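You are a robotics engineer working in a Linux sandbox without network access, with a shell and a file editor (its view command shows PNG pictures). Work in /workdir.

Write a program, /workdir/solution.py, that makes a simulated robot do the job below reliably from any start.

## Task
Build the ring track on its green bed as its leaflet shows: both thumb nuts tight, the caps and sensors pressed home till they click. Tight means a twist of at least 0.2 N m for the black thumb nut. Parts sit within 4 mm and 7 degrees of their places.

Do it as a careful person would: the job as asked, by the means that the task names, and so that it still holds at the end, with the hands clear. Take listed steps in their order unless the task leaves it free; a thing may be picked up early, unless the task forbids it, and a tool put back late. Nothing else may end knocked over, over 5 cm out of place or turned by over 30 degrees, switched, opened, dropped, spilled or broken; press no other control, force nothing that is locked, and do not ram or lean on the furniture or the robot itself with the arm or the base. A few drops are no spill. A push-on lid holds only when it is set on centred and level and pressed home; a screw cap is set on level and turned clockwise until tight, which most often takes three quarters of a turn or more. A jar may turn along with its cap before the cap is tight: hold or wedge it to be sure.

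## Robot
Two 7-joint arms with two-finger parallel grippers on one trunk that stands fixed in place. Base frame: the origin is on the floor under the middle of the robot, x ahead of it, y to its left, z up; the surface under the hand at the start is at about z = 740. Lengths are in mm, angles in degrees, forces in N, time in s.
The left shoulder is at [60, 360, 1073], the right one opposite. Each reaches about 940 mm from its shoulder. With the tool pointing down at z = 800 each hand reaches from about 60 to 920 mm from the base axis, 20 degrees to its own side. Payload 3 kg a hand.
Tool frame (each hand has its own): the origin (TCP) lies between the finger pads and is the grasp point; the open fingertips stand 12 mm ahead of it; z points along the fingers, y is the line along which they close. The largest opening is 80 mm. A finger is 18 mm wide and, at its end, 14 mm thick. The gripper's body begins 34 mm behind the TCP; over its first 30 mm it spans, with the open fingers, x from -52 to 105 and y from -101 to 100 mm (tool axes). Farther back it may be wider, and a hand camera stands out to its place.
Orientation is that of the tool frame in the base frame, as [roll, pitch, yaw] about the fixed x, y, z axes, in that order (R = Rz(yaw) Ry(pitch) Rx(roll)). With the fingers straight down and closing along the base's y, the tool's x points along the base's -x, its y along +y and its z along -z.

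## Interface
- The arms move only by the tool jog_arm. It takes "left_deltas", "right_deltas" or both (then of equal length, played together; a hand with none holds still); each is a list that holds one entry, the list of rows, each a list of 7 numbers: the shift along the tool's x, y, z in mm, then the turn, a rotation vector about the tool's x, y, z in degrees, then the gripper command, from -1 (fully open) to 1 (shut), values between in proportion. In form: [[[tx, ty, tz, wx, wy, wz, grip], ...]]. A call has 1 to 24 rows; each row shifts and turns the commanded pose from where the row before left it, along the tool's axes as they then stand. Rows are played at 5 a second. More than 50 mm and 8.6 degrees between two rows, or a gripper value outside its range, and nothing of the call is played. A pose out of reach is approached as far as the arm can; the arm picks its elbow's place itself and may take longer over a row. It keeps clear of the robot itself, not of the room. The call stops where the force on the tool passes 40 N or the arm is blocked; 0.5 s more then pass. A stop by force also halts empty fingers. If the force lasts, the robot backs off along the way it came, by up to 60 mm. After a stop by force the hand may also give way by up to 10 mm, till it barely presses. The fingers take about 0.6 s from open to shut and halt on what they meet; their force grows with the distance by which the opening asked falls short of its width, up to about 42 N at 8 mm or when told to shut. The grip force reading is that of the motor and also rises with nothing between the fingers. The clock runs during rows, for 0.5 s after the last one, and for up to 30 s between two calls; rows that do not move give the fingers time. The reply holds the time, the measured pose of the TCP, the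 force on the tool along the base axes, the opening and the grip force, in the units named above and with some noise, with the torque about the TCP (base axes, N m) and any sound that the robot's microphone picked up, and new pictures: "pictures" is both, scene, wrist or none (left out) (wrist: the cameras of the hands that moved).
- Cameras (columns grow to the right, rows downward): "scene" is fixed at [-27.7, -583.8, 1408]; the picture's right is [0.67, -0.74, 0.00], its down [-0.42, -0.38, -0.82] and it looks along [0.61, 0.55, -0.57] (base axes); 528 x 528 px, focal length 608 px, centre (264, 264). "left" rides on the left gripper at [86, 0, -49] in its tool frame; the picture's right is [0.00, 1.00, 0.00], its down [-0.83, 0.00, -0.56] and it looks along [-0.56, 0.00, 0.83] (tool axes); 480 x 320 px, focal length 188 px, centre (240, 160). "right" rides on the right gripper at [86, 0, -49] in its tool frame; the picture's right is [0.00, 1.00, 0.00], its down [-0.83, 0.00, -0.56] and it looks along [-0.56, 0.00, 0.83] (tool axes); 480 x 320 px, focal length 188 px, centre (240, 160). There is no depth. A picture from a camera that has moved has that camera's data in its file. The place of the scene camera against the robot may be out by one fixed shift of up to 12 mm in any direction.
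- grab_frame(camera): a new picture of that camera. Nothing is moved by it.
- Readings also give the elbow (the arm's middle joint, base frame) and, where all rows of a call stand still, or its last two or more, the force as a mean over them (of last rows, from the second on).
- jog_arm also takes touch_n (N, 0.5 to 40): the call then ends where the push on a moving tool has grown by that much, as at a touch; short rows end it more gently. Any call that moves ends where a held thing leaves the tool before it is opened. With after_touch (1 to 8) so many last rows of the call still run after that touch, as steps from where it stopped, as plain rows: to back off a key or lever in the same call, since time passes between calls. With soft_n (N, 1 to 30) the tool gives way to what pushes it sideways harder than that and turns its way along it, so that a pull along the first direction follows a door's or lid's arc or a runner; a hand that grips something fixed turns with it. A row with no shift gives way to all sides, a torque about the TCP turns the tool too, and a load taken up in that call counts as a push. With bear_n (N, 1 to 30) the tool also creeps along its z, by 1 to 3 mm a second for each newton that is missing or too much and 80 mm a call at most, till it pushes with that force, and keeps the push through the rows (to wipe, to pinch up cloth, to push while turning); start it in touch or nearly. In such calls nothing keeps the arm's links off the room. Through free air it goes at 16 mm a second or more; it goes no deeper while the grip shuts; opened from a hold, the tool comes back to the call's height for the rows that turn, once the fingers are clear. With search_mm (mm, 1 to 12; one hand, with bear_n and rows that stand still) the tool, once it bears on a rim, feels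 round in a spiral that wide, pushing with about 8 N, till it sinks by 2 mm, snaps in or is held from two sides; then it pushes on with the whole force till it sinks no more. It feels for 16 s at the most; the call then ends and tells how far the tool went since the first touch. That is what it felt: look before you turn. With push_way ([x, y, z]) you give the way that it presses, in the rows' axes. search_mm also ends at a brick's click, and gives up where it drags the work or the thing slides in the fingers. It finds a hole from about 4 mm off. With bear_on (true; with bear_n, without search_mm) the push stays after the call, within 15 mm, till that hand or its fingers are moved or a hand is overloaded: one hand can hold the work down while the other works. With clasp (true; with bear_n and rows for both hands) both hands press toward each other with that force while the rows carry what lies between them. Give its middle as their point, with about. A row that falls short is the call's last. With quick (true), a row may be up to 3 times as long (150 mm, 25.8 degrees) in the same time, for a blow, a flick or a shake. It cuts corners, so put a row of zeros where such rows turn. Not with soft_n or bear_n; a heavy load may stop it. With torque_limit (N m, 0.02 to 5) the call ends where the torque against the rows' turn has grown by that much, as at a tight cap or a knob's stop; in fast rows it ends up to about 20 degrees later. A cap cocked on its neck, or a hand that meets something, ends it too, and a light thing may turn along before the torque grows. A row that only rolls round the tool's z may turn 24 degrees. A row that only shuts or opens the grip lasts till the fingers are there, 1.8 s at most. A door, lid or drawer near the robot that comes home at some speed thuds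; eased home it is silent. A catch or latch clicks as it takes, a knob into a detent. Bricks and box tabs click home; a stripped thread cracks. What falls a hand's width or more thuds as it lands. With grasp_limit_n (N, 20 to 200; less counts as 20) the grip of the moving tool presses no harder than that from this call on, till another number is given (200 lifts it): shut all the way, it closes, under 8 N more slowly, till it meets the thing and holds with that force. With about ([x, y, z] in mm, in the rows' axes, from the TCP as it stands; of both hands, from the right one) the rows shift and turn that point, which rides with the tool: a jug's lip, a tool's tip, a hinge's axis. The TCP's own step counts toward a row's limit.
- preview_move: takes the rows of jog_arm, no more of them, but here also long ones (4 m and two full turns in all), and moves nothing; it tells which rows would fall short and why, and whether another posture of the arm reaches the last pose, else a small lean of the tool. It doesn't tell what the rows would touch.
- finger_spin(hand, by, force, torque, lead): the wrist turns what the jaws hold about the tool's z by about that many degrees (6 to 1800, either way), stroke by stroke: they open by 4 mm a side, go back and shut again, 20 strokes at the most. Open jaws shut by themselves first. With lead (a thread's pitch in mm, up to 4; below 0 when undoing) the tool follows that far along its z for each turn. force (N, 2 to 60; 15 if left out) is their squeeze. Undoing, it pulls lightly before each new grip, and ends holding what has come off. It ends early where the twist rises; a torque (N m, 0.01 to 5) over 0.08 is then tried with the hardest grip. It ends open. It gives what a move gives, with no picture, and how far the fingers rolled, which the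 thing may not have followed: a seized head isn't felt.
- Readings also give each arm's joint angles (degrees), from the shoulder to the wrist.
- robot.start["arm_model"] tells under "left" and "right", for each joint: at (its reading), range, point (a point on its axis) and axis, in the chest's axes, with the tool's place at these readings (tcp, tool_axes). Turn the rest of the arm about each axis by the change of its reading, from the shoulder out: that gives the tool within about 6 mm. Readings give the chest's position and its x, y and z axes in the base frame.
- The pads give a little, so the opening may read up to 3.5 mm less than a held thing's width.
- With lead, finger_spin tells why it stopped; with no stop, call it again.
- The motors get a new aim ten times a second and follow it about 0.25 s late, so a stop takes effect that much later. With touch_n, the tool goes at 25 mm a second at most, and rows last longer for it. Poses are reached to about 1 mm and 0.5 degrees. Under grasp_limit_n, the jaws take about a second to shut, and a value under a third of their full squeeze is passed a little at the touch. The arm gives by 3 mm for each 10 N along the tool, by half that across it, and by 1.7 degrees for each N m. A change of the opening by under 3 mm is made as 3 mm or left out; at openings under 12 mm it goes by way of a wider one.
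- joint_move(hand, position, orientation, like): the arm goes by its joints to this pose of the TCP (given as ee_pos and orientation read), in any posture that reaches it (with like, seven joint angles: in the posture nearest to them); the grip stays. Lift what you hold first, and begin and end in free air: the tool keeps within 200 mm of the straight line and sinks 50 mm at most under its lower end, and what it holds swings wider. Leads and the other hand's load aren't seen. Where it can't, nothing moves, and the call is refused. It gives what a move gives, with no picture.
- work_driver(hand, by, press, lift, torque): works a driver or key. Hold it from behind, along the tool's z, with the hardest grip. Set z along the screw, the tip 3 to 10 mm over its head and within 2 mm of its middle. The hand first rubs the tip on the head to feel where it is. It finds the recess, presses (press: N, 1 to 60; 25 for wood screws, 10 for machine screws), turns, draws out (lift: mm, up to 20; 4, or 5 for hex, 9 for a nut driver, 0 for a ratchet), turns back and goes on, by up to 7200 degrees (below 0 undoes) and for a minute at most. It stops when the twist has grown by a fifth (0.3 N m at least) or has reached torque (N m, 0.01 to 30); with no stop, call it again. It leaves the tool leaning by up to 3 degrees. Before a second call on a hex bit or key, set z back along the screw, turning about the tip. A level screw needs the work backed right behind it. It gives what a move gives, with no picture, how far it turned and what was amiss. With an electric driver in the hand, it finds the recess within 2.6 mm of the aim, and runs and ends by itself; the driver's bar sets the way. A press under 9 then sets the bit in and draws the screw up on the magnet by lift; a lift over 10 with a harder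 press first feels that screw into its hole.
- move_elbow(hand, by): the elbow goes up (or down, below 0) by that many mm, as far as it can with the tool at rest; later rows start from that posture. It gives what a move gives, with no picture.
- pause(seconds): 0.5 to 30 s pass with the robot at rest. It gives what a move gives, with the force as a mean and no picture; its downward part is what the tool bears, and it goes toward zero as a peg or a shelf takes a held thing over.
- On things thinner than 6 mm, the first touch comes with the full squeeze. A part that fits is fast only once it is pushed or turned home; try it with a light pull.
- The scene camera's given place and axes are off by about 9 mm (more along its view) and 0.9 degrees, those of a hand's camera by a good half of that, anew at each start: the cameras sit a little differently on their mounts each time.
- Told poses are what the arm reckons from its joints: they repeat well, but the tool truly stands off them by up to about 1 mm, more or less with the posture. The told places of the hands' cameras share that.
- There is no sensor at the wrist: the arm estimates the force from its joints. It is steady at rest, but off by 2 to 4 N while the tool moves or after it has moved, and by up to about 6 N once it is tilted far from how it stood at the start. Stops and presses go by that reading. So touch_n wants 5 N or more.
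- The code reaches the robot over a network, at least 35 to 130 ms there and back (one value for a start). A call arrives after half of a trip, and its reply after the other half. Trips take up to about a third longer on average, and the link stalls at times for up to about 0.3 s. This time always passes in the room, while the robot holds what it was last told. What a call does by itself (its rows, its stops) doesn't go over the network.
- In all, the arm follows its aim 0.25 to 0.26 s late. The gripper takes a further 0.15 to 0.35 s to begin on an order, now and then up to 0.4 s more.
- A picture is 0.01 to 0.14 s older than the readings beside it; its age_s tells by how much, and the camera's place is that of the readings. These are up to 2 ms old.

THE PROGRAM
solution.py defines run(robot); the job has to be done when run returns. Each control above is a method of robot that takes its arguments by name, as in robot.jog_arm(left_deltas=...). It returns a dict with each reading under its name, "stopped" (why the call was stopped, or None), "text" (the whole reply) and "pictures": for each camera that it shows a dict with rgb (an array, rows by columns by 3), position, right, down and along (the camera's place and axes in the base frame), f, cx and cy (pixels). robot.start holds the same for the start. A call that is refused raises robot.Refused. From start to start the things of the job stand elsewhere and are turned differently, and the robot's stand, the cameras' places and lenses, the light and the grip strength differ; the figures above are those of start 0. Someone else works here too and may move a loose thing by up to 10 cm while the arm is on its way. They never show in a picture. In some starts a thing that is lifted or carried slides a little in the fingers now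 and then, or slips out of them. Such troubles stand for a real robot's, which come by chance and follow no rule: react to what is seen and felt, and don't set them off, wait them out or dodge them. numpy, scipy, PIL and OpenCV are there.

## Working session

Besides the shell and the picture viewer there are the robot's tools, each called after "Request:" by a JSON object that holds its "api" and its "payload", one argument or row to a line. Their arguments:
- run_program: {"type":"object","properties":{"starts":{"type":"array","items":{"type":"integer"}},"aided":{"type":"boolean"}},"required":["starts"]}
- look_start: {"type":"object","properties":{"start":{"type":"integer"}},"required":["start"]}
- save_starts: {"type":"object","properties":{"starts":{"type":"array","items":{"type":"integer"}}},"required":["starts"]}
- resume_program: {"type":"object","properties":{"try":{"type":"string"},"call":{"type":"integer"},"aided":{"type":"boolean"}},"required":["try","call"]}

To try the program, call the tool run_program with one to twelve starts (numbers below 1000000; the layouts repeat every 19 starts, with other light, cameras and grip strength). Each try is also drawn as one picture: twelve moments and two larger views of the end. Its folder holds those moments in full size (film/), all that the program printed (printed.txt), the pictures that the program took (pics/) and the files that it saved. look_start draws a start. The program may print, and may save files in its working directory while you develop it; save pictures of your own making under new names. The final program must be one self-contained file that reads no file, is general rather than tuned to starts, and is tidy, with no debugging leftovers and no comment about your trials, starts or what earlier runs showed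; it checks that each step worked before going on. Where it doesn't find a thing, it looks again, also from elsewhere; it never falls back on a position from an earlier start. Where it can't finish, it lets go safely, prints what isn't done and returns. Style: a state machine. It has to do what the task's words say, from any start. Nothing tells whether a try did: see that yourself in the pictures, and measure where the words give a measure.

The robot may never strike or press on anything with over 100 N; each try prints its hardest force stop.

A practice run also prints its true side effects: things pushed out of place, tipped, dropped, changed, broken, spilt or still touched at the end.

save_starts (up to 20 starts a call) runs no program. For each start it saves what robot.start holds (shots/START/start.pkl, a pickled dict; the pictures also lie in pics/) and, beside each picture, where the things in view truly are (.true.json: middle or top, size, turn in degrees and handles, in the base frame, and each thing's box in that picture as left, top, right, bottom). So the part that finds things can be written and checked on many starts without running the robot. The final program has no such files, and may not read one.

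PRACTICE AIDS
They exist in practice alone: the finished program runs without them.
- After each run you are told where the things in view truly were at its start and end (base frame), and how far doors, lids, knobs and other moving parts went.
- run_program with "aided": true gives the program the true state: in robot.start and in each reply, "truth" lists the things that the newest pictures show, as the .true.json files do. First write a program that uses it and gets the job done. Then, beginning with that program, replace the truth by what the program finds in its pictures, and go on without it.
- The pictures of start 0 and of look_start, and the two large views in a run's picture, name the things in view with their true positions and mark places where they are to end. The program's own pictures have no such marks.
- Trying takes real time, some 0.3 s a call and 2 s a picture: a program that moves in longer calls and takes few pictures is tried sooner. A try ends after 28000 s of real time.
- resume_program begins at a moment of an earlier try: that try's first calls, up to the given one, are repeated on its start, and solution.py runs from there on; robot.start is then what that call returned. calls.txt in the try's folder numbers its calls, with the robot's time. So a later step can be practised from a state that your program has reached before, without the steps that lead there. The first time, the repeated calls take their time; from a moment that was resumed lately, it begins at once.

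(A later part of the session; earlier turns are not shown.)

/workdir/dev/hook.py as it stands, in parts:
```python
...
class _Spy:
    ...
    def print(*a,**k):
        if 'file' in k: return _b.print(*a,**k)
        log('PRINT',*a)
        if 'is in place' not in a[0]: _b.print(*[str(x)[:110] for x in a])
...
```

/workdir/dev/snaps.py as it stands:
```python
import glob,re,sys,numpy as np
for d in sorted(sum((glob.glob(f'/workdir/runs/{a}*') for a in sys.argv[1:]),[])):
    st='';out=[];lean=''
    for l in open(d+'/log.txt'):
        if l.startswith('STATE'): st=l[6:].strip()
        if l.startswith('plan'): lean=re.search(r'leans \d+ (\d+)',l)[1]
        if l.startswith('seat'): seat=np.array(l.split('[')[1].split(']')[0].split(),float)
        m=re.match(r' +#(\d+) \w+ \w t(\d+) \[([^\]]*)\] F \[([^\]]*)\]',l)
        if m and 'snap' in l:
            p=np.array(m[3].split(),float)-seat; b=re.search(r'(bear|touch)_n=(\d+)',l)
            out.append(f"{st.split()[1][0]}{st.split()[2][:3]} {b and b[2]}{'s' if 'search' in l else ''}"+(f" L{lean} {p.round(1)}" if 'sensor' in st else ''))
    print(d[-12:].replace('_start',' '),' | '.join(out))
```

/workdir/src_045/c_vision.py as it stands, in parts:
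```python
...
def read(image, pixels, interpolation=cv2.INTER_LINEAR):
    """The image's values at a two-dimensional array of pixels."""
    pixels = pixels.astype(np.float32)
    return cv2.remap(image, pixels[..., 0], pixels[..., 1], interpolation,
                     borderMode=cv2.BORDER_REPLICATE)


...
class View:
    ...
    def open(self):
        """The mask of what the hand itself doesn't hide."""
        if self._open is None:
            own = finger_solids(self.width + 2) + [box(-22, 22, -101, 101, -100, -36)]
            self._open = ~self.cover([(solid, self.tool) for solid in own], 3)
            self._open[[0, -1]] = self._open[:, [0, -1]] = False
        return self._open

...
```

Request:
{"api": "run_program", "payload": {
  "starts": [179,180,181,182,183,184,185,186,187,188,189,190],
  "aided": true
}}

```text
start 179: the program ran to its end; ended at 1120 s after 490 calls; force stops 0; side effects: none; picture: runs/046_start179/film.png
truly, at the start (base frame, mm): leaf spring middle [424.0, -136.0, 780.0], turned -90.0 degrees; leaf spring middle [472.0, -140.0, 780.0], turned -90.0 degrees; magnet coil middle [593.0, -256.0, 760.0], turned 138.0 degrees; balance weight middle [450.0, -190.0, 749.0], turned -92.0 degrees; balance weight middle [322.0, 101.0, 749.0], turned -61.0 degrees; track carrier middle [594.0, 64.0, 768.0], turned -114.0 degrees; ring chute middle [512.0, 244.0, 750.0], turned 32.0 degrees; cover rail middle [490.0, 364.0, 744.0], turned 0.0 degrees; end stop middle [367.0, 31.0, 747.0], turned -20.0 degrees; weight cap middle [307.0, -52.0, 746.0], turned -9.0 degrees; weight cap middle [366.0, -238.0, 746.0], turned 25.0 degrees; black thumb nut middle [568.0, -77.0, 749.0], turned -15.0 degrees; black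 thumb nut middle [544.0, -183.0, 749.0], turned 24.0 degrees; ring sensor middle [301.0, -209.0, 748.0], turned -25.0 degrees; ring sensor middle [602.0, -330.0, 748.0], turned 83.0 degrees; roller cap middle [429.0, -367.0, 746.0], turned -90.0 degrees
truly, at the end (base frame, mm): leaf spring middle [494.0, -13.0, 797.0], turned -90.0 degrees; leaf spring middle [494.0, 93.0, 797.0], turned -90.0 degrees; magnet coil middle [494.0, 40.0, 780.0], turned -180.0 degrees; balance weight middle [494.0, -54.0, 769.0], turned -66.0 degrees; balance weight middle [494.0, 134.0, 769.0], turned 12.0 degrees; track carrier middle [494.0, 32.0, 843.0], turned -90.0 degrees; ring chute middle [494.0, 30.0, 854.0], turned -90.0 degrees; cover rail middle [494.0, 39.0, 858.0], turned -90.0 degrees; end stop middle [495.0, -67.0, 860.0], turned -90.0 degrees; weight cap middle [494.0, -54.0, 786.0], turned 22.0 degrees; weight cap middle [494.0, 134.0, 786.0], turned 12.0 degrees; black thumb nut middle [504.0, -4.0, 871.0], turned -117.0 degrees; black thumb nut middle [504.0, 68.0, 871.0], turned 51.0 degrees; ring sensor middle [485.0, 118.0, 871.0], turned -135.0 degrees; ring sensor middle [486.0, -39.0, 871.0], turned -100.0 degrees; wire clamp middle [359.0, -437.0, 748.0], turned -90.0 degrees
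The ring track is built.

start 180: the program ran to its end; ended at 1143 s after 481 calls; force stops 0; side effects: none; picture: runs/046_start180/film.png
truly, at the start (base frame, mm): leaf spring middle [574.0, -86.0, 780.0], turned -90.0 degrees; leaf spring middle [622.0, -90.0, 780.0], turned -90.0 degrees; magnet coil middle [508.0, -77.0, 760.0], turned 49.0 degrees; balance weight middle [756.0, 81.0, 749.0], turned 87.0 degrees; balance weight middle [722.0, 12.0, 749.0], turned -74.0 degrees; track carrier middle [490.0, 111.0, 768.0], turned 103.0 degrees; ring chute middle [591.0, 277.0, 750.0], turned -10.0 degrees; cover rail middle [619.0, 393.0, 744.0], turned -19.0 degrees; end stop middle [584.0, -26.0, 747.0], turned 42.0 degrees; weight cap middle [461.0, -153.0, 746.0], turned 123.0 degrees; weight cap middle [703.0, -129.0, 746.0], turned 81.0 degrees; black thumb nut middle [625.0, -290.0, 749.0], turned 145.0 degrees; black thumb nut middle [759.0, -90.0, 749.0], turned 121.0 degrees; ring sensor middle [707.0, -195.0, 748.0], turned 13.0 degrees; ring sensor middle [760.0, 182.0, 748.0], turned 76.0 degrees; roller cap middle [631.0, -207.0, 746.0], turned -80.0 degrees
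truly, at the end (base frame, mm): leaf spring middle [644.0, 143.0, 797.0], turned -90.0 degrees; leaf spring middle [644.0, 37.0, 797.0], turned -90.0 degrees; magnet coil middle [644.0, 90.0, 780.0], turned 0.0 degrees; balance weight middle [644.0, -4.0, 769.0], turned -122.0 degrees; balance weight middle [644.0, 184.0, 769.0], turned -27.0 degrees; track carrier middle [644.0, 82.0, 843.0], turned -90.0 degrees; ring chute middle [644.0, 79.0, 854.0], turned -90.0 degrees; cover rail middle [644.0, 89.0, 858.0], turned -90.0 degrees; end stop middle [644.0, -18.0, 860.0], turned 90.0 degrees; weight cap middle [644.0, 184.0, 786.0], turned 107.0 degrees; weight cap middle [644.0, -4.0, 786.0], turned 66.0 degrees; black thumb nut middle [654.0, 118.0, 871.0], turned 171.0 degrees; black thumb nut middle [654.0, 46.0, 871.0], turned 136.0 degrees; ring sensor middle [637.0, 10.0, 871.0], turned -131.0 degrees; ring sensor middle [636.0, 167.0, 871.0], turned 30.0 degrees; roller cap middle [631.0, -207.0, 746.0], turned -80.0 degrees
lift: the left arm was stopped: stopped in row 4 (left hand): the held thing left the tool; the commanded pose
The ring track is built.

start 181: the program ran to its end; ended at 1074 s after 463 calls; force stops 0; side effects: none; picture: runs/046_start181/film.png
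truly, at the start (base frame, mm): leaf spring middle [424.0, -136.0, 780.0], turned -90.0 degrees; leaf spring middle [472.0, -140.0, 780.0], turned -90.0 degrees; magnet coil middle [402.0, 104.0, 760.0], turned 88.0 degrees; balance weight middle [320.0, 98.0, 749.0], turned -59.0 degrees; balance weight middle [586.0, 27.0, 749.0], turned -32.0 degrees; track carrier middle [472.0, 212.0, 768.0], turned 2.0 degrees; ring chute middle [510.0, 292.0, 750.0], turned -3.0 degrees; cover rail middle [482.0, 367.0, 744.0], turned 1.0 degrees; end stop middle [432.0, -89.0, 747.0], turned 77.0 degrees; weight cap middle [616.0, 86.0, 746.0], turned -21.0 degrees; weight cap middle [434.0, -281.0, 746.0], turned 110.0 degrees; black thumb nut middle [588.0, -318.0, 749.0], turned 108.0 degrees; black thumb nut middle [602.0, -210.0, 749.0], turned -92.0 degrees; ring sensor middle [343.0, -101.0, 748.0], turned 28.0 degrees; ring sensor middle [369.0, -280.0, 748.0], turned -79.0 degrees; ring track leaflet middle [757.0, 1.0, 873.0], turned -89.0 degrees
truly, at the end (base frame, mm): leaf spring middle [494.0, -13.0, 797.0], turned -90.0 degrees; leaf spring middle [494.0, 93.0, 797.0], turned -90.0 degrees; magnet coil middle [494.0, 40.0, 780.0], turned 90.0 degrees; balance weight middle [494.0, 134.0, 769.0], turned -48.0 degrees; balance weight middle [494.0, -54.0, 769.0], turned 84.0 degrees; track carrier middle [494.0, 32.0, 843.0], turned -90.0 degrees; ring chute middle [494.0, 29.0, 854.0], turned -90.0 degrees; cover rail middle [494.0, 39.0, 858.0], turned -90.0 degrees; end stop middle [494.0, -68.0, 860.0], turned 91.0 degrees; weight cap middle [494.0, 134.0, 786.0], turned -95.0 degrees; weight cap middle [494.0, -54.0, 786.0], turned 174.0 degrees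; black thumb nut middle [504.0, 68.0, 871.0], turned 135.0 degrees; black thumb nut middle [504.0, -4.0, 871.0], turned -83.0 degrees; ring sensor middle [486.0, -40.0, 871.0], turned -105.0 degrees; ring sensor middle [487.0, 117.0, 871.0], turned -135.0 degrees; wire clamp middle [359.0, -437.0, 748.0], turned -90.0 degrees
The ring track is built.

start 182: the program ran to its end; ended at 1132 s after 511 calls; force stops 0; side effects: none; picture: runs/046_start182/film.png
truly, at the start (base frame, mm): leaf spring middle [474.0, -36.0, 780.0], turned -90.0 degrees; leaf spring middle [522.0, -40.0, 780.0], turned -90.0 degrees; magnet coil middle [678.0, -108.0, 760.0], turned 174.0 degrees; balance weight middle [407.0, 95.0, 749.0], turned -143.0 degrees; balance weight middle [658.0, 79.0, 749.0], turned 180.0 degrees; track carrier middle [429.0, 275.0, 768.0], turned 178.0 degrees; ring chute middle [544.0, 383.0, 750.0], turned 0.0 degrees; cover rail middle [569.0, 446.0, 744.0], turned -1.0 degrees; end stop middle [376.0, 7.0, 747.0], turned -126.0 degrees; weight cap middle [611.0, -106.0, 746.0], turned -27.0 degrees; weight cap middle [431.0, -141.0, 746.0], turned -37.0 degrees; black thumb nut middle [494.0, 8.0, 749.0], turned 85.0 degrees; black thumb nut middle [356.0, -154.0, 749.0], turned -80.0 degrees; ring sensor middle [549.0, -239.0, 748.0], turned -127.0 degrees; ring sensor middle [683.0, -13.0, 748.0], turned 102.0 degrees; wire former middle [584.0, -326.0, 751.0], turned -90.0 degrees
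truly, at the end (base frame, mm): leaf spring middle [544.0, 87.0, 797.0], turned -90.0 degrees; leaf spring middle [544.0, 193.0, 797.0], turned -90.0 degrees; magnet coil middle [544.0, 140.0, 780.0], turned -90.0 degrees; balance weight middle [544.0, 234.0, 769.0], turned -53.0 degrees; balance weight middle [544.0, 46.0, 769.0], turned 124.0 degrees; track carrier middle [544.0, 132.0, 843.0], turned -90.0 degrees; ring chute middle [544.0, 129.0, 854.0], turned -90.0 degrees; cover rail middle [544.0, 139.0, 858.0], turned -90.0 degrees; end stop middle [545.0, 32.0, 860.0], turned -90.0 degrees; weight cap middle [544.0, 46.0, 786.0], turned 13.0 degrees; weight cap middle [544.0, 234.0, 786.0], turned -53.0 degrees; black thumb nut middle [554.0, 96.0, 871.0], turned 167.0 degrees; black thumb nut middle [554.0, 168.0, 871.0], turned -39.0 degrees; ring sensor middle [536.0, 217.0, 871.0], turned 60.0 degrees; ring sensor middle [536.0, 60.0, 871.0], turned -83.0 degrees; thrust washer middle [409.0, -414.0, 744.0], turned -90.0 degrees
The ring track is built.

start 183: the program ran to its end; ended at 1052 s after 440 calls; force stops 0; side effects: none; picture: runs/046_start183/film.png
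truly, at the start (base frame, mm): leaf spring middle [524.0, -136.0, 780.0], turned -90.0 degrees; leaf spring middle [572.0, -140.0, 780.0], turned -90.0 degrees; magnet coil middle [429.0, -130.0, 760.0], turned -126.0 degrees; balance weight middle [447.0, -200.0, 749.0], turned 101.0 degrees; balance weight middle [691.0, 45.0, 749.0], turned 176.0 degrees; track carrier middle [482.0, 14.0, 768.0], turned -76.0 degrees; ring chute middle [495.0, 251.0, 750.0], turned -148.0 degrees; cover rail middle [648.0, 291.0, 744.0], turned -84.0 degrees; end stop middle [544.0, -312.0, 747.0], turned 52.0 degrees; weight cap middle [737.0, -199.0, 746.0], turned -25.0 degrees; weight cap middle [720.0, -260.0, 746.0], turned -144.0 degrees; black thumb nut middle [724.0, -103.0, 749.0], turned 161.0 degrees; black thumb nut middle [670.0, -97.0, 749.0], turned 37.0 degrees; ring sensor middle [503.0, -238.0, 748.0], turned -170.0 degrees; ring sensor middle [455.0, -280.0, 748.0], turned -178.0 degrees; bending roller middle [459.0, -377.0, 747.0], turned -90.0 degrees
truly, at the end (base frame, mm): leaf spring middle [594.0, -13.0, 797.0], turned -90.0 degrees; leaf spring middle [594.0, 93.0, 797.0], turned -90.0 degrees; magnet coil middle [594.0, 40.0, 780.0], turned -90.0 degrees; balance weight middle [594.0, 134.0, 769.0], turned -156.0 degrees; balance weight middle [594.0, -54.0, 769.0], turned -79.0 degrees; track carrier middle [594.0, 32.0, 843.0], turned -89.0 degrees; ring chute middle [595.0, 30.0, 854.0], turned -89.0 degrees; cover rail middle [594.0, 39.0, 858.0], turned -90.0 degrees; end stop middle [595.0, -67.0, 861.0], turned 91.0 degrees; weight cap middle [594.0, -54.0, 786.0], turned 48.0 degrees; weight cap middle [594.0, 134.0, 786.0], turned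 -101.0 degrees; black thumb nut middle [604.0, 68.0, 871.0], turned 173.0 degrees; black thumb nut middle [605.0, -4.0, 871.0], turned 63.0 degrees; ring sensor middle [587.0, -40.0, 871.0], turned -75.0 degrees; ring sensor middle [586.0, 117.0, 871.0], turned 151.0 degrees; ring track leaflet middle [856.0, 40.0, 873.0], turned -90.0 degrees
The ring track is built.

start 184: the program ran to its end; ended at 1096 s after 458 calls; force stops 0; side effects: none; picture: runs/046_start184/film.png
truly, at the start (base frame, mm): leaf spring middle [574.0, -86.0, 780.0], turned -90.0 degrees; leaf spring middle [622.0, -90.0, 780.0], turned -90.0 degrees; magnet coil middle [480.0, -122.0, 760.0], turned -123.0 degrees; balance weight middle [528.0, 99.0, 749.0], turned -98.0 degrees; balance weight middle [534.0, 25.0, 749.0], turned 128.0 degrees; track carrier middle [545.0, 212.0, 768.0], turned 151.0 degrees; ring chute middle [616.0, 333.0, 750.0], turned -12.0 degrees; cover rail middle [610.0, 415.0, 744.0], turned 1.0 degrees; end stop middle [714.0, 0.0, 747.0], turned 7.0 degrees; weight cap middle [638.0, -262.0, 746.0], turned 126.0 degrees; weight cap middle [760.0, -49.0, 746.0], turned 79.0 degrees; black thumb nut middle [591.0, -162.0, 749.0], turned 164.0 degrees; black thumb nut middle [645.0, -144.0, 749.0], turned -137.0 degrees; ring sensor middle [736.0, 238.0, 748.0], turned 116.0 degrees; ring sensor middle [776.0, -138.0, 748.0], turned 40.0 degrees; bending roller middle [509.0, -327.0, 747.0], turned -90.0 degrees
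truly, at the end (base frame, mm): leaf spring middle [644.0, 143.0, 797.0], turned -90.0 degrees; leaf spring middle [644.0, 37.0, 797.0], turned -90.0 degrees; magnet coil middle [644.0, 90.0, 780.0], turned -180.0 degrees; balance weight middle [644.0, -4.0, 769.0], turned -155.0 degrees; balance weight middle [644.0, 184.0, 769.0], turned 32.0 degrees; track carrier middle [644.0, 82.0, 843.0], turned -90.0 degrees; ring chute middle [644.0, 79.0, 854.0], turned -90.0 degrees; cover rail middle [644.0, 89.0, 858.0], turned -90.0 degrees; end stop middle [643.0, -18.0, 860.0], turned 90.0 degrees; weight cap middle [644.0, 184.0, 786.0], turned 128.0 degrees; weight cap middle [644.0, -4.0, 786.0], turned 142.0 degrees; black thumb nut middle [654.0, 118.0, 871.0], turned 175.0 degrees; black thumb nut middle [654.0, 46.0, 871.0], turned 166.0 degrees; ring sensor middle [635.0, 10.0, 871.0], turned -73.0 degrees; ring sensor middle [636.0, 167.0, 871.0], turned 165.0 degrees; wire clamp middle [509.0, -387.0, 748.0], turned -90.0 degrees
The ring track is built.

start 185: the program ran to its end; ended at 1256 s after 537 calls; force stops 0; side effects: none; picture: runs/046_start185/film.png
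truly, at the start (base frame, mm): leaf spring middle [674.0, -186.0, 780.0], turned -90.0 degrees; leaf spring middle [722.0, -190.0, 780.0], turned -90.0 degrees; magnet coil middle [601.0, -317.0, 760.0], turned 91.0 degrees; balance weight middle [617.0, -11.0, 749.0], turned 140.0 degrees; balance weight middle [633.0, -131.0, 749.0], turned -119.0 degrees; track carrier middle [617.0, 88.0, 768.0], turned 38.0 degrees; ring chute middle [658.0, 241.0, 750.0], turned 2.0 degrees; cover rail middle [727.0, 307.0, 744.0], turned -1.0 degrees; end stop middle [806.0, -233.0, 747.0], turned 9.0 degrees; weight cap middle [819.0, 9.0, 746.0], turned -41.0 degrees; weight cap middle [704.0, -352.0, 746.0], turned 96.0 degrees; black thumb nut middle [775.0, -353.0, 749.0], turned 100.0 degrees; black thumb nut middle [794.0, -298.0, 749.0], turned 35.0 degrees; ring sensor middle [885.0, -98.0, 748.0], turned 40.0 degrees; ring sensor middle [840.0, 126.0, 748.0], turned -89.0 degrees; bending roller middle [609.0, -427.0, 747.0], turned -90.0 degrees
truly, at the end (base frame, mm): leaf spring middle [744.0, -63.0, 797.0], turned -90.0 degrees; leaf spring middle [744.0, 43.0, 797.0], turned -90.0 degrees; magnet coil middle [744.0, -10.0, 780.0], turned 180.0 degrees; balance weight middle [744.0, 84.0, 769.0], turned -128.0 degrees; balance weight middle [744.0, -104.0, 769.0], turned -167.0 degrees; track carrier middle [744.0, -18.0, 843.0], turned -90.0 degrees; ring chute middle [744.0, -21.0, 854.0], turned -90.0 degrees; cover rail middle [744.0, -11.0, 858.0], turned -90.0 degrees; end stop middle [744.0, -118.0, 860.0], turned -89.0 degrees; weight cap middle [744.0, 84.0, 786.0], turned -6.0 degrees; weight cap middle [744.0, -104.0, 786.0], turned 149.0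 degrees; black thumb nut middle [754.0, 18.0, 871.0], turned 128.0 degrees; black thumb nut middle [754.0, -54.0, 871.0], turned 21.0 degrees; ring sensor middle [736.0, -90.0, 871.0], turned -63.0 degrees; ring sensor middle [736.0, 67.0, 871.0], turned -123.0 degrees; ring track leaflet middle [1006.0, -10.0, 873.0], turned -90.0 degrees
The ring track is built.

start 186: the program ran to its end; ended at 1129 s after 491 calls; force stops 0; side effects: none; picture: runs/046_start186/film.png
truly, at the start (base frame, mm): leaf spring middle [574.0, -186.0, 780.0], turned -90.0 degrees; leaf spring middle [622.0, -190.0, 780.0], turned -90.0 degrees; magnet coil middle [562.0, 8.0, 760.0], turned -167.0 degrees; balance weight middle [681.0, -290.0, 749.0], turned 84.0 degrees; balance weight middle [580.0, -257.0, 749.0], turned 117.0 degrees; track carrier middle [667.0, 156.0, 768.0], turned -164.0 degrees; ring chute middle [644.0, 233.0, 750.0], turned 0.0 degrees; cover rail middle [636.0, 300.0, 744.0], turned 4.0 degrees; end stop middle [502.0, -52.0, 747.0], turned 82.0 degrees; weight cap middle [518.0, -200.0, 746.0], turned -165.0 degrees; weight cap middle [534.0, -367.0, 746.0], turned 170.0 degrees; black thumb nut middle [559.0, -71.0, 749.0], turned -114.0 degrees; black thumb nut middle [740.0, -116.0, 749.0], turned 132.0 degrees; ring sensor middle [628.0, -368.0, 748.0], turned 10.0 degrees; ring sensor middle [503.0, -2.0, 748.0], turned 146.0 degrees; bending roller middle [509.0, -427.0, 747.0], turned -90.0 degrees
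truly, at the end (base frame, mm): leaf spring middle [644.0, -63.0, 797.0], turned -90.0 degrees; leaf spring middle [644.0, 43.0, 797.0], turned -90.0 degrees; magnet coil middle [644.0, -10.0, 780.0], turned -87.0 degrees; balance weight middle [644.0, 84.0, 769.0], turned 132.0 degrees; balance weight middle [644.0, -104.0, 769.0], turned -2.0 degrees; track carrier middle [644.0, -18.0, 843.0], turned -90.0 degrees; ring chute middle [644.0, -21.0, 854.0], turned -90.0 degrees; cover rail middle [645.0, -11.0, 858.0], turned -90.0 degrees; end stop middle [644.0, -118.0, 860.0], turned 90.0 degrees; weight cap middle [644.0, 84.0, 786.0], turned 150.0 degrees; weight cap middle [644.0, -104.0, 786.0], turned -116.0 degrees; black thumb nut middle [654.0, 18.0, 871.0], turned -109.0 degrees; black thumb nut middle [654.0, -54.0, 871.0], turned -79.0 degrees; ring sensor middle [637.0, 67.0, 871.0], turned -124.0 degrees; ring sensor middle [636.0, -90.0, 871.0], turned 71.0 degrees; bending roller middle [509.0, -427.0, 747.0], turned -90.0 degrees
The ring track is built.

start 187: the program ran to its end; ended at 1042 s after 432 calls; force stops 0; side effects: none; picture: runs/046_start187/film.png
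truly, at the start (base frame, mm): leaf spring middle [524.0, -136.0, 780.0], turned -90.0 degrees; leaf spring middle [572.0, -140.0, 780.0], turned -90.0 degrees; magnet coil middle [612.0, -225.0, 760.0], turned 172.0 degrees; balance weight middle [805.0, -279.0, 749.0], turned 119.0 degrees; balance weight middle [420.0, 9.0, 749.0], turned 7.0 degrees; track carrier middle [440.0, 160.0, 768.0], turned 107.0 degrees; ring chute middle [569.0, 294.0, 750.0], turned 0.0 degrees; cover rail middle [611.0, 360.0, 744.0], turned 4.0 degrees; end stop middle [748.0, -244.0, 747.0], turned 9.0 degrees; weight cap middle [492.0, 14.0, 746.0], turned 36.0 degrees; weight cap middle [764.0, -195.0, 746.0], turned 97.0 degrees; black thumb nut middle [553.0, -279.0, 749.0], turned 114.0 degrees; black thumb nut middle [512.0, 67.0, 749.0], turned 164.0 degrees; ring sensor middle [716.0, -115.0, 748.0], turned 62.0 degrees; ring sensor middle [400.0, -279.0, 748.0], turned -107.0 degrees; roller cap middle [529.0, -367.0, 746.0], turned -90.0 degrees
truly, at the end (base frame, mm): leaf spring middle [594.0, -13.0, 797.0], turned -90.0 degrees; leaf spring middle [594.0, 93.0, 797.0], turned -90.0 degrees; magnet coil middle [594.0, 40.0, 780.0], turned -90.0 degrees; balance weight middle [594.0, -54.0, 769.0], turned -95.0 degrees; balance weight middle [594.0, 134.0, 769.0], turned 97.0 degrees; track carrier middle [594.0, 32.0, 843.0], turned -90.0 degrees; ring chute middle [594.0, 30.0, 854.0], turned -90.0 degrees; cover rail middle [594.0, 39.0, 858.0], turned -90.0 degrees; end stop middle [594.0, -67.0, 860.0], turned 90.0 degrees; weight cap middle [594.0, 134.0, 786.0], turned 63.0 degrees; weight cap middle [594.0, -54.0, 786.0], turned 157.0 degrees; black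 thumb nut middle [604.0, 68.0, 871.0], turned 137.0 degrees; black thumb nut middle [604.0, -4.0, 871.0], turned -172.0 degrees; ring sensor middle [586.0, -39.0, 871.0], turned -139.0 degrees; ring sensor middle [587.0, 118.0, 871.0], turned -134.0 degrees; wire clamp middle [459.0, -437.0, 748.0], turned -90.0 degrees
The ring track is built.

start 188: the program ran to its end; ended at 1027 s after 430 calls; force stops 0; side effects: none; picture: runs/046_start188/film.png
truly, at the start (base frame, mm): leaf spring middle [574.0, -186.0, 780.0], turned -90.0 degrees; leaf spring middle [622.0, -190.0, 780.0], turned -90.0 degrees; magnet coil middle [488.0, -20.0, 760.0], turned -137.0 degrees; balance weight middle [746.0, -59.0, 749.0], turned 112.0 degrees; balance weight middle [754.0, -179.0, 749.0], turned 0.0 degrees; track carrier middle [635.0, 152.0, 768.0], turned -15.0 degrees; ring chute middle [665.0, 237.0, 750.0], turned -4.0 degrees; cover rail middle [634.0, 311.0, 744.0], turned 2.0 degrees; end stop middle [782.0, -422.0, 747.0], turned -86.0 degrees; weight cap middle [470.0, -236.0, 746.0], turned 146.0 degrees; weight cap middle [527.0, -156.0, 746.0], turned 164.0 degrees; black thumb nut middle [751.0, 70.0, 749.0], turned 161.0 degrees; black thumb nut middle [513.0, -290.0, 749.0], turned -144.0 degrees; ring sensor middle [606.0, -327.0, 748.0], turned 115.0 degrees; ring sensor middle [629.0, -288.0, 748.0], turned -117.0 degrees; roller cap middle [579.0, -417.0, 746.0], turned -90.0 degrees
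truly, at the end (base frame, mm): leaf spring middle [644.0, -63.0, 797.0], turned -90.0 degrees; leaf spring middle [644.0, 43.0, 797.0], turned -90.0 degrees; magnet coil middle [644.0, -10.0, 780.0], turned -90.0 degrees; balance weight middle [644.0, -104.0, 769.0], turned -112.0 degrees; balance weight middle [644.0, 84.0, 769.0], turned 59.0 degrees; track carrier middle [644.0, -18.0, 843.0], turned -90.0 degrees; ring chute middle [644.0, -20.0, 854.0], turned -90.0 degrees; cover rail middle [644.0, -10.0, 858.0], turned -89.0 degrees; end stop middle [645.0, -117.0, 860.0], turned 90.0 degrees; weight cap middle [644.0, -104.0, 786.0], turned -156.0 degrees; weight cap middle [644.0, 84.0, 786.0], turned -131.0 degrees; black thumb nut middle [655.0, -54.0, 871.0], turned 176.0 degrees; black thumb nut middle [654.0, 18.0, 871.0], turned -126.0 degrees; ring sensor middle [637.0, -89.0, 871.0], turned -135.0 degrees; ring sensor middle [635.0, 68.0, 871.0], turned 151.0 degrees; ring track leaflet middle [906.0, -10.0, 873.0], turned -90.0 degrees
The ring track is built.

start 189: the program ran to its end; ended at 1233 s after 552 calls; force stops 0; side effects: none; picture: runs/046_start189/film.png
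truly, at the start (base frame, mm): leaf spring middle [474.0, -186.0, 780.0], turned -90.0 degrees; leaf spring middle [522.0, -190.0, 780.0], turned -90.0 degrees; magnet coil middle [400.0, -233.0, 760.0], turned 7.0 degrees; balance weight middle [434.0, -19.0, 749.0], turned -131.0 degrees; balance weight middle [584.0, -233.0, 749.0], turned 54.0 degrees; track carrier middle [414.0, 71.0, 768.0], turned 168.0 degrees; ring chute middle [453.0, 185.0, 750.0], turned -2.0 degrees; cover rail middle [525.0, 304.0, 744.0], turned 5.0 degrees; end stop middle [665.0, -339.0, 747.0], turned -87.0 degrees; weight cap middle [382.0, -2.0, 746.0], turned -77.0 degrees; weight cap middle [477.0, -382.0, 746.0], turned 99.0 degrees; black thumb nut middle [458.0, -231.0, 749.0], turned -104.0 degrees; black thumb nut middle [522.0, -351.0, 749.0], turned 34.0 degrees; ring sensor middle [574.0, 122.0, 748.0], turned 98.0 degrees; ring sensor middle [412.0, -325.0, 748.0], turned -18.0 degrees; roller cap middle [479.0, -417.0, 746.0], turned -90.0 degrees
truly, at the end (base frame, mm): leaf spring middle [544.0, -63.0, 797.0], turned -90.0 degrees; leaf spring middle [544.0, 43.0, 797.0], turned -90.0 degrees; magnet coil middle [544.0, -10.0, 780.0], turned 90.0 degrees; balance weight middle [544.0, -104.0, 769.0], turned -156.0 degrees; balance weight middle [544.0, 84.0, 769.0], turned 85.0 degrees; track carrier middle [545.0, -18.0, 843.0], turned -90.0 degrees; ring chute middle [545.0, -20.0, 854.0], turned -89.0 degrees; cover rail middle [545.0, -11.0, 858.0], turned -89.0 degrees; end stop middle [546.0, -118.0, 860.0], turned -89.0 degrees; weight cap middle [544.0, 84.0, 786.0], turned -47.0 degrees; weight cap middle [544.0, -104.0, 786.0], turned 82.0 degrees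; black thumb nut middle [555.0, 18.0, 871.0], turned -1.0 degrees; black thumb nut middle [555.0, -54.0, 871.0], turned 45.0 degrees; ring sensor middle [538.0, -89.0, 871.0], turned 27.0 degrees; ring sensor middle [535.0, 68.0, 871.0], turned 61.0 degrees; ring track leaflet middle [806.0, -10.0, 873.0], turned -90.0 degrees
The ring track is built.

start 190: the program ran to its end; ended at 1327 s after 575 calls; force stops 0; side effects: none; picture: runs/046_start190/film.png
truly, at the start (base frame, mm): leaf spring middle [524.0, -186.0, 780.0], turned -90.0 degrees; leaf spring middle [572.0, -190.0, 780.0], turned -90.0 degrees; magnet coil middle [689.0, -99.0, 760.0], turned 20.0 degrees; balance weight middle [433.0, -54.0, 749.0], turned -80.0 degrees; balance weight middle [570.0, -248.0, 749.0], turned -41.0 degrees; track carrier middle [707.0, 65.0, 768.0], turned -91.0 degrees; ring chute middle [643.0, 246.0, 750.0], turned -2.0 degrees; cover rail middle [464.0, 234.0, 744.0], turned -72.0 degrees; end stop middle [500.0, -336.0, 747.0], turned -7.0 degrees; weight cap middle [648.0, -326.0, 746.0], turned 102.0 degrees; weight cap middle [696.0, -298.0, 746.0], turned -16.0 degrees; black thumb nut middle [491.0, -278.0, 749.0], turned 117.0 degrees; black thumb nut middle [571.0, -384.0, 749.0], turned -147.0 degrees; ring sensor middle [703.0, -363.0, 748.0], turned -128.0 degrees; ring sensor middle [658.0, 39.0, 748.0], turned -63.0 degrees; roller cap middle [529.0, -417.0, 746.0], turned -90.0 degrees
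truly, at the end (base frame, mm): leaf spring middle [594.0, -63.0, 797.0], turned -90.0 degrees; leaf spring middle [594.0, 43.0, 797.0], turned -90.0 degrees; magnet coil middle [594.0, -10.0, 780.0], turned 90.0 degrees; balance weight middle [594.0, 84.0, 769.0], turned 11.0 degrees; balance weight middle [594.0, -104.0, 769.0], turned -174.0 degrees; track carrier middle [594.0, -18.0, 843.0], turned -90.0 degrees; ring chute middle [593.0, -21.0, 854.0], turned -90.0 degrees; cover rail middle [593.0, -12.0, 858.0], turned -90.0 degrees; end stop middle [594.0, -118.0, 860.0], turned 90.0 degrees; weight cap middle [594.0, 84.0, 786.0], turned 146.0 degrees; weight cap middle [594.0, -104.0, 786.0], turned 44.0 degrees; black thumb nut middle [604.0, 18.0, 871.0], turned 142.0 degrees; black thumb nut middle [604.0, -54.0, 871.0], turned -113.0 degrees; ring sensor middle [585.0, -90.0, 871.0], turned 70.0 degrees; ring sensor middle [585.0, 67.0, 871.0], turned 169.0 degrees; bending roller middle [459.0, -427.0, 747.0], turned -90.0 degrees
lift: the right arm was stopped: stopped in row 4 (right hand): the held thing left the tool; the commanded po
carry: the right arm was stopped: stopped in row 12 (right hand): the held thing left the tool; the commanded 
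The ring track is built.
```

```bash
cd /workdir && python dev/brief.py 046 | cut -c1-700 | grep -v '^$'; python dev/snaps.py 046 2>&1 | tail -20 | cut -c1-250
```

```text
046_start179 carrier [-25 99 28] ASIDE to [300 -30] right cost 6.2 | found carrier[299 -31 27] tilt0 | approach->search left nut call 333 | found nut[278 -5 9] tilt0 | sensor [370 107 8] ASIDE to [300 26.5] right cost 9.0 | found sensor[301 10 8] tilt90 | spins 1020 900 230! 1010 900 237! 
046_start180 stop [116 -60 7] ASIDE to [310 -110] right cost 6.3 | found stop[311 -107 7] tilt0 | sensor [-92 115 8] ASIDE to [-93.5 -100 ] left cost 13.6 | found sensor[-110 -105 8] tilt90 | SLIP @lift carrier call 275 | found carrier[33 -176 27] tilt0 | spins 990 890 288! 1000 890 235! 
046_start181 approach->search stop call 358 | found stop[89 -98 7] tilt0 | stop [89 -98 7] ASIDE to [300 -20] right cost 4.2 | found stop[300 -22 7] tilt0 | spins 1020 900 262! 1010 900 255! 
046_start182 check->search right cap call 226 | found cap[94 -0 45] tilt0 | insert right cap call 244 | nut [132 -51 9] ASIDE to [20 -150] left cost 9.2 | found nut[20 -150 9] tilt0 | approach->search right nut call 382 | found nut[-14 -85 9] tilt0 | sensor [153 138 8] ASIDE to [281.8 24.3] left cost 12.8 | found sensor[286 7 8] tilt90 | spins 1130 900 139! 1140 900 132! 
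046_start183 nut [138 77 9] ASIDE to [0 -160] right cost 8.2 | nut [138 76 9] ASIDE to [0 -160] right cost 8.9 | found nut[-1 -159 9] tilt0 | spins 1000 900 234! 1010 900 234! 
046_start184 stop [90 71 7] ASIDE to [320 -180] right cost 3.8 | found stop[319 -181 7] tilt0 | sensor [-147 92 8] ASIDE to [-211.8 -4.3] left cost 14.8 | found sensor[-216 12 8] tilt90 | spins 980 900 235! 990 900 235! 
046_start185 sensor [-136 95 8] ASIDE to [84.3 -188.2] left cost 15.9 | found sensor[68 -182 8] tilt90 | sensor [87 140 8] ASIDE to [245.7 -28.2] right cost 23.5 | found sensor[260 -19 8] tilt90 | cap [-20 75 6] ASIDE to [-170 10] left cost 18.5 | found cap[-170 11 6] tilt0 | nut [342 32 9] ASIDE to [190 -180] right cost 5.5 | found nut[190 -180 9] tilt0 | stop [223 62 7] ASIDE to [290 -130] right cost 5.1 | found stop[289 -130 7] tilt0 | spins 1120 890 135! 1010 890 235! 
046_start186 approach->search coil call 54 | found coil[-88 -124 20] tilt0 | nut [108 96 9] ASIDE to [140 -180] right cost 4.3 | found nut[140 -179 9] tilt0 | sensor [359 -18 8] ASIDE to [298.2 -75.7] right cost 8.8 | found sensor[290 -88 8] tilt90 | sensor [-9 -141 8] ASIDE to [-16.5 -160 ] left cost 13.4 | found sensor[2 -162 8] tilt90 | spins 1130 900 115! 1140 890 236! 
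046_start187 sensor [156 121 8] ASIDE to [108.2 -95.7] right cost 13.0 | found sensor[105 -109 8] tilt90 | spins 1000 900 262! 1010 900 256! 
046_start188 approach->search right sensor call 398 | found sensor[264 44 8] tilt90 | spins 1000 900 262! 1130 900 132! 
046_start189 approach->search right weight call 153 | found chute[-195 -91 10] tilt0 | approach->search right weight call 164 | found chute[-195 -91 10] tilt0 | sensor [315 -133 8] final left cost 15.3 UNREACH | sensor [-132 30 8] ASIDE to [-210 -3.5] left cost 21.2 | found sensor[-210 -22 8] tilt90 | found sensor[-202 -19 8] tilt90 | check->search right sensor call 486 | found sensor[88 -5 128] tilt42 | choose->search right sensor call 494 | found sensor[88 -5 129] tilt69 | sensor [88 -5 129] ASIDE to [-114.3 -131.8] left cost 20.4 | found sensor[-98 -138 8] tilt90 | insert right sensor call 537 | spins 1140 900 87! 1020 900 235! 
046_start190 sensor [-50 64 8] ASIDE to [-68.2 -125.7] right cost 17.9 | found sensor[-52 -148 8] tilt90 | SLIP @lift coil call 80 | found coil[80 83 20] tilt0 | carrier [-75 111 27] ASIDE to [70 -180] left cost 6.2 | found carrier[71 -180 27] tilt0 | nut [374 -22 9] ASIDE to [240 -170] right cost 3.5 | found nut[241 -167 9] tilt0 | sensor [351 108 8] ASIDE to [298.2 24.3] right cost 10.7 | SLIP @carry left sensor call 460 | found sensor[303 30 8] tilt90 | sensor [-52 -148 8] ASIDE to [-28.2 -145.7] right cost 9.5 | found sensor[-18 -163 8] tilt90 | sensor [303 30 8] ASIDE to [298.2 24.3] right cost 16.0 | found sensor[289 14 8] tilt90 | spins 1140 900 94! 1140 900 88! 
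046 179 lcap 23 | rcap 15 | lsen 23 L60 [ 0.4  0.3 -1.8] | rsen 15 L60 [0.3 0.  0.5]
046 180 lcap 23 | rcap 23 | lsen 23 L60 [ 1.  -0.5 -3. ] | rsen 23 L60 [ 1.4  2.2 -2.4]
046 181 lcap 23 | rcap 23 | lsen 30 L60 [ 1.3 -1.6 -1.7] | rsen 23 L60 [-0.2  0.   0.6]
046 182 lcap 23 | rcap 23 | lsen 23 L60 [ 0.8 -0.6 -1.6] | rsen 15 L60 [ 0.1 -0.8 -0.5]
046 183 lcap 23 | rcap 15 | lsen 23 L60 [ 0.2 -0.3  0.1] | rsen 15 L60 [ 0.8  0.8 -1.9]
046 184 lcap 23 | rcap 23 | lsen 23 L60 [-0.5  0.4 -0.3] | rsen 15 L60 [ 0.2 -0.3  0.7]
046 185 lcap 15 | rcap 30 | lsen 15 L60 [ 1.1 -0.4  0.1] | rsen 30 L60 [1.9 1.8 1. ]
046 186 lcap 15 | rcap 23 | lsen 15 L60 [ 1.6 -0.9 -0.2] | rsen 23 L52 [ 0.1  1.5 -2.5]
046 187 lcap 23 | rcap 15 | lsen 23 L60 [ 0.9  0.  -0.3] | rsen 15 L60 [-0.3  0.4  0.3]
046 188 lcap None | rcap 15 | lsen 15 L60 [-1.3 -0.2 -1.1] | rsen 23 L60 [ 1.4  1.8 -0.4]
046 189 lcap 23 | rcap 23 | lsen 23 L60 [ 0.9 -0.1  0.2] | rsen 23 L60 [ 0.9  1.2 -2.6]
046 190 lcap 23 | rcap 15 | lsen 10s L60 [-0.7 -1.8  1.2] | rsen 23 L52 [-2.7 -1.9 -3.2]
```

```bash
cd /workdir && cat build.py && python build.py && python dev/lint.py; head -30 solution.py; grep -n -i "trial\|debug\|start [0-9]\|earlier run\|truth\|pickle\|open(" solution.py | grep -v "arm.open\|def open\|empty.open"
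```

```text
import sys,glob
# usage: build.py [extra files...]   (final: no arguments)
pat='src/[a-y]_*.py' if any('exp' in a for a in sys.argv[1:]) else 'src/*.py'
s=''.join(open(f).read() for f in sorted(glob.glob(pat))+sys.argv[1:]).rstrip()+'\n'
compile(s,'solution.py','exec'); open('solution.py','w').write(s); print(len(s.split('\n')),'lines')
2244 lines
lines>110: []
import collections
import contextlib
import copy
import enum
import functools
import itertools
import math
import operator
import re
from dataclasses import dataclass, replace

import cv2
import numpy as np
from scipy import ndimage
from scipy.spatial.transform import Rotation

# ----------------------------------------------------------------------------------------------
# Poses (4 x 4 matrices, mm and degrees)
# ----------------------------------------------------------------------------------------------

UP = np.array([0.0, 0.0, 1.0])
inv = np.linalg.inv
norm = np.linalg.norm
by_first = operator.itemgetter(0)


def shift(x=0.0, y=0.0, z=0.0):
    pose = np.eye(4)
    pose[:3, 3] = x, y, z
    return pose
```

```bash
cd /workdir && awk '/STATE grasp right cap/,/STATE search/' runs/046_start182/log.txt | head -48 | cut -c1-230 | grep -v '   view'; echo; echo ---188; awk '/STATE insert left cap/,/STATE check/' runs/046_start188/log.txt | cut -c1-230 | grep -v '   view' | tail -9
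```

```text
STATE grasp right cap call 206
   #207 jog r t332 [ 610.7 -106.1  753.6] F [0.7 0.9 0.1] w 32.0 touch_n=10
   #208 jog r t333 [ 610.8 -106.1  753.6] F [0.9 1.  0.1] w 17.2
STATE lift right cap call 208
   #209 jog r t335 [ 610.3 -106.2  788.6] F [ 1.1  1.4 -1.2] w 17.2
STATE carry right cap call 209
   #210 jog r t336 [ 610.2 -106.1  788.4] F [ 0.8  1.5 -1.2] w 17.2
inhand 0.58 [-0.2 -0.1 -0.1  0.  -0.  -0. ] true [-1. -0.  6.] tilt 0 err [1. 0. 1.]
   #211 jog r t338 [542.9  46.4 821. ] F [ 2.4  0.6 -1.1] w 17.2
STATE insert right cap call 211
   #212 jog r t339 [543.   46.1 820.7] F [ 2.2  0.5 -1.1] w 17.2
inhand 0.39 [ 0.3  0.1  0.1 -0.  -0.3 -0. ] true [-1.  0.  7.] tilt 0 err [ 1. -0.  0.]
   #213 jog r t340 [543.   46.1 807.7] F [ 0.5 -0.2 -1.1] w 17.2
   #214 jog r t341 [543.1  46.2 807.9] F [ 0.5 -0.3 -1.1] w 17.2
inhand 0.27 [ 0.  0.  0.  0. -0.  0.] true [-1. -1.  7.] tilt 0 err [1. 1. 0.]
base bed 0.57 [-0.1  0.   0.   0.  -0.   0. ]
seat [543.6  46.3 792.6] shift [0.  0.1 0. ]
   #215 jog r t344 [543.6  46.  799.4] F [ 1.6  0.6 -0.7] w 17.2 touch_n=6 stopped in row 8 (right hand): TOUCH
   #216 jog r t346 [543.9  45.8 793.5] F [-1.2 -4.2  8.4] w 17.2 bear_n=8
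   #217 jog r t348 [543.9  45.8 793.3] F [-3.7 -8.1 14.9] w 17.2 bear_n=15
   #218 jog r t350 [544.4  47.2 789.9] F [-4.8 -7.4 22. ] w 17.2 bear_n=23
   #219 jog r t352 [544.5  47.2 789.9] F [ -7.6 -10.2  30.4] w 17.2 bear_n=30
   #220 jog r t354 [544.5  47.2 789.9] F [-8.8 -9.  32.3] w 17.2
   #221 jog r t355 [544.5  47.2 789.9] F [-8.9 -9.1 32.2] w 17.2
inhand 0.27 [ 0.  0.  0.  0. -0.  0.] true [1. 0. 3.] tilt 0 err [-1. -0.  4.]
   #222 jog r t358 [544.3  47.2 790. ] F [ 1.5 -0.9 -1.3] w 26.1
   #223 jog r t359 [543.6  46.3 813.6] F [1.6 0.8 0. ] w 26.1
STATE check right cap call 223
   #224 jog r t360 [543.5  46.3 813.4] F [1.6 0.8 0. ] w 26.1
   #225 jog r t361 [543.9  46.6 838.4] F [1.1 0.5 0.4] w 60.5
   #226 jog r t362 [543.8  46.7 838.2] F [1.1 0.4 0.4] w 60.5
refine cap 0.65 [-0.1 -0.1  1.1  0.1  0.1  0. ]
STATE search right cap call 226
STATE grasp right cap call 239
   #240 jog r t380 [544.2  46.9 793. ] F [ 1.5  0.7 -0.8] w 32.4 touch_n=10
   #241 jog r t382 [544.6  47.3 793.2] F [0.5 1.  0.2] w 17.2
STATE lift right cap call 241
   #242 jog r t383 [544.9  46.8 811.1] F [2.4 0.8 0.1] w 17.2
STATE carry right cap call 242
   #243 jog r t384 [544.8  47.  811. ] F [2.5 0.8 0. ] w 17.2
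inhand 0.34 [ 0.  0.  0. -0.  0. -0.] true [ 0. -1.  6.] tilt 1 err [-0.  1.  1.]

---188
   #191 jog r t322 [644.2  84.8 794.2] F [-3.5 -2.6 15.7] w 17.2 bear_n=15
   #192 jog r t324 [644.8  85.4 791.6] F [-7.  -1.3 22.5] w 17.2 bear_n=23
   #193 jog r t327 [645.   85.8 789.9] F [-9.2 -4.1 29.9] w 17.2 bear_n=30
   #194 jog r t328 [645.   85.8 789.9] F [-11.1  -5.8  32.3] w 17.2
   #195 jog r t329 [645.   85.8 789.9] F [-11.   -5.6  32.4] w 17.2
inhand 0.40 [-0.   0.  -1.3 -0.   0.1 -0. ] true [ 2. -0.  5.] tilt 0 err [-2. -0.  1.]
   #196 jog r t332 [645.   85.7 790. ] F [-1.4 -0.4  1.1] w 26.1 heard: snap
   #197 jog r t333 [644.2  83.9 811.4] F [-1.7  0.8 -1.4] w 26.1
STATE check left cap call 197
```

```bash
cd /workdir && awk '/STATE choose right sensor/{f=1} f{print} /STATE search right sensor call 486/{exit}' runs/046_start189/log.txt | grep -v '   view' | tail -52 | cut -c1-260
```

```text
   #453 joi r t1022 [ 299.1 -229.9 1059.4] F [ 1.   0.3 -0.7] w 79.6 position=[299.1, -230.1, 1059.3] orientation=[179.8, 0.1, -179.9] like=[0, -50, 0, 160, 0, 70, 0]
   #454 jog r t1024 [503.5 139.7 921.1] F [ 0.1 -0.4 -0.4] w 79.6
   #455 jog r t1025 [503.6 139.6 921.3] F [ 0.  -0.5 -0.3] w 79.6
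   #456 jog r t1029 [ 298.8 -429.8 1030.3] F [ 0.6 -0.9  0.7] w 79.6
   #457 jog l t1032 [592.6 199.7 920.6] F [ 0.7 -0.8  0.4] w 80.1
   #458 jog l t1033 [592.5 199.5 920.9] F [ 0.7 -0.5  0.3] w 80.1
follow sensor 0.00 [0. 0. 0. 0. 0. 0.]
found sensor[-202.  -19.    8.] tilt90 missing [] clutter 5s
STATE choose right sensor call 458
   #459 jog l t1042 [ 298.7  429.7 1029.7] F [ 1.4 -1.2  0.4] w 80.1
plan sensor [-202.  -19.    8.] final right cost 18.5 leans 30 60 [-8.6 -0.  24. ]  0s
STATE approach right sensor call 461
   #462 jog r t1047 [517.3 192.5 833.2] F [ 1.  -0.1 -1.5] w 29.6
   #463 jog r t1048 [517.4 192.4 833.3] F [ 1.  -0.1 -1.5] w 29.6
   #464 jog r t1049 [517.4 192.4 833.3] F [ 0.9 -0.1 -1.5] w 29.6
follow sensor 0.64 [ 0.1 -0.9  1.9 -3.9 -0.  -0. ]
   #465 jog r t1050 [515.  192.5 788.3] F [ 1.3  0.2 -2.5] w 29.6
   #466 jog r t1051 [515.1 192.3 788.3] F [ 1.2  0.3 -2.6] w 29.6
follow sensor 0.59 [ 0.  -0.5 -0.4 -1.1 -0.   0. ]
STATE grasp right sensor call 466
   #467 jog r t1054 [515.9 192.5 757.7] F [ 0.8 -0.8 -1.7] w 29.6 touch_n=10
   #468 jog r t1055 [515.9 192.5 757.7] F [ 0.7 -1.1 -1.6] w 14.5
STATE lift right sensor call 468
   #469 jog r t1056 [515.8 192.5 792.5] F [ 2.3 -0.3 -1.4] w 14.5
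STATE carry right sensor call 469
   #470 jog r t1057 [515.8 192.5 792.4] F [ 2.3 -0.3 -1.4] w 14.5
inhand 0.22 [ 0. -0.  0. -0.  0.  0.] true [-3.  0. 14.] tilt 90 err [ 1. -0. -2.]
   #471 jog r t1063 [538.8 -98.  905.9] F [ 0.  -0.5 -1.4] w 14.5
   #472 jog r t1064 [538.5 -97.9 905.9] F [ 0.  -0.5 -1.4] w 14.5
STATE insert right sensor call 472
   #473 jog r t1064 [538.5 -97.9 906. ] F [ 0.1 -0.4 -1.5] w 14.5
inhand 0.72 [-4.3 -0.   3.7 -0.  -7.1 -0. ] true [-3.  0. 13.] tilt 1 err [-5. -0.  1.]
   #474 jog r t1066 [539.5 -99.1 898.3] F [-0.7 -0.1 -0.4] w 14.5
   #475 jog r t1067 [539.4 -99.5 898.3] F [-0.3  0.2 -0.5] w 14.5
inhand 0.73 [ 0.  -0.   0.1  0.   0.   0. ] true [-2. -1. 13.] tilt 7 err [-5.  1.  2.]
base rail 0.87 [0.1 0.2 0.  0.  0.  0.4]
seat [539.7 -99.7 884. ] shift [ 0.7 -0.1  0. ]
   #476 jog r t1070 [ 540.1 -100.3  886.1] F [ 0.3 -0.4  0.4] w 14.5 touch_n=6 stopped in row 10 (right hand): TOUCH
   #477 jog r t1072 [540.5 -99.9 886.1] F [-1.5 -4.1 16.5] w 14.5 bear_n=15
   #478 jog r t1074 [540.2 -99.  886.2] F [-1.  -5.4 22.3] w 14.5 bear_n=23
   #479 jog r t1076 [541.  -99.4 885.4] F [-1.1 -8.  27. ] w 14.5 bear_n=30
   #480 jog r t1078 [ 541.5 -100.1  883.6] F [ -0.3 -11.1  26.5] w 14.6
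   #481 jog r t1079 [ 541.5 -100.1  883.4] F [ -0.3 -11.2  26. ] w 14.6
inhand 0.59 [ 1.  -0.  -0.1  0.   0.1  0. ] true [-1. -0. 13.] tilt 16 err [-6.  0.  2.]
   #482 jog r t1082 [ 541.5 -100.7  883.6] F [-0.2 -1.3 -0.8] w 23.6
   #483 jog r t1084 [539.7 -95.3 914.5] F [-0.8 -0.6  0.3] w 23.6
STATE check right sensor call 483
   #484 jog r t1084 [539.7 -95.3 914.4] F [-0.8 -0.6  0.3] w 23.6
   #485 jog r t1085 [539.2 -95.2 940. ] F [ 0.4  0.4 -0.7] w 59.7
   #486 jog r t1086 [539.1 -95.2 939.8] F [ 0.3  0.2 -0.6] w 59.7
refine sensor 0.26 [-0.  -0.1 -0.4 -0.   0.   0. ]
STATE search right sensor call 486
```

```bash
cd /workdir && cat > /tmp/s.py <<'E'
import glob,re,collections
C=collections.Counter()
for f in sorted(glob.glob('runs/0[2-4]*/log.txt')):
    L=open(f).read()
    for m in re.finditer(r'STATE insert (\w+) (cap|sensor) call \d+\n(.*?)(?=STATE )',L,re.S):
        b=m[3]; P=[(float(x[3]),float(x[0]),float(x[1]),float(x[2]),'snap' in x[4] or 'click' in x[4]) for x in re.findall(r'\[ *\S+ +\S+ +([\d.]+) *\] F \[ *\S+ +\S+ +(-?[\d.]+) *\] w (\S+) bear_n=(\d+)(.*)',b)]
        P=[p for p in P if p[0]>=15]
        if not P: continue
        hit=next((p[0] for p in P if p[4]),'late' if 'snap' in b else None); C[m[2],hit]+=1
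        if hit in('late',None) : print(f[5:17],m[1],m[2],hit,[(p[1],p[2]) for p in P],re.findall(r'true \[.*?\] tilt \d+',b)[-2:])
print(sorted(C.items(),key=str))
E
python /tmp/s.py
```

```text
022_start114 left sensor None [(886.2, 14.4), (884.4, 22.2), (878.4, 14.1)] ['true [-3. -1. 11.] tilt 6', 'true [-3. -0.  8.] tilt 21']
022_start114 left sensor None [(880.4, 14.3), (878.9, 24.7), (878.6, 30.2)] ['true [-2.  0.  8.] tilt 4', 'true [-2.  0.  8.] tilt 5']
025_start135 right cap None [(793.5, 14.0), (789.8, 23.3), (789.8, 30.2)] ['true [-0. -0.  7.] tilt 0', 'true [1. 0. 4.] tilt 0']
026_start136 left sensor None [(877.4, 13.4), (875.9, 24.3), (875.7, 29.4)] ['true [-3.  1. 10.] tilt 0', 'true [-2.  0. 10.] tilt 1']
038_start169 right sensor None [(882.7, 15.3), (875.8, 21.2), (875.4, 33.3)] ['true [-0.  0. 13.] tilt 3', 'true [-0.  0. 13.] tilt 4']
038_start169 right sensor None [(881.7, 13.8), (876.9, 21.5), (875.8, 28.8)] ['true [-1. -0.  7.] tilt 45', 'true [-1.  0.  7.] tilt 45']
046_start182 right cap None [(793.3, 14.9), (789.9, 22.0), (789.9, 30.4)] ['true [-1. -1.  7.] tilt 0', 'true [1. 0. 3.] tilt 0']
046_start188 left cap late [(794.2, 15.7), (791.6, 22.5), (789.9, 29.9)] ['true [ 0. -0.  8.] tilt 1', 'true [ 2. -0.  5.] tilt 0']
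046_start189 right sensor None [(886.1, 16.5), (886.2, 22.3), (885.4, 27.0)] ['true [-2. -1. 13.] tilt 7', 'true [-1. -0. 13.] tilt 16']
[(('cap', 'late'), 1), (('cap', 15.0), 41), (('cap', 23.0), 90), (('cap', 30.0), 3), (('cap', None), 2), (('sensor', 15.0), 31), (('sensor', 23.0), 79), (('sensor', 30.0), 8), (('sensor', None), 6)]
```

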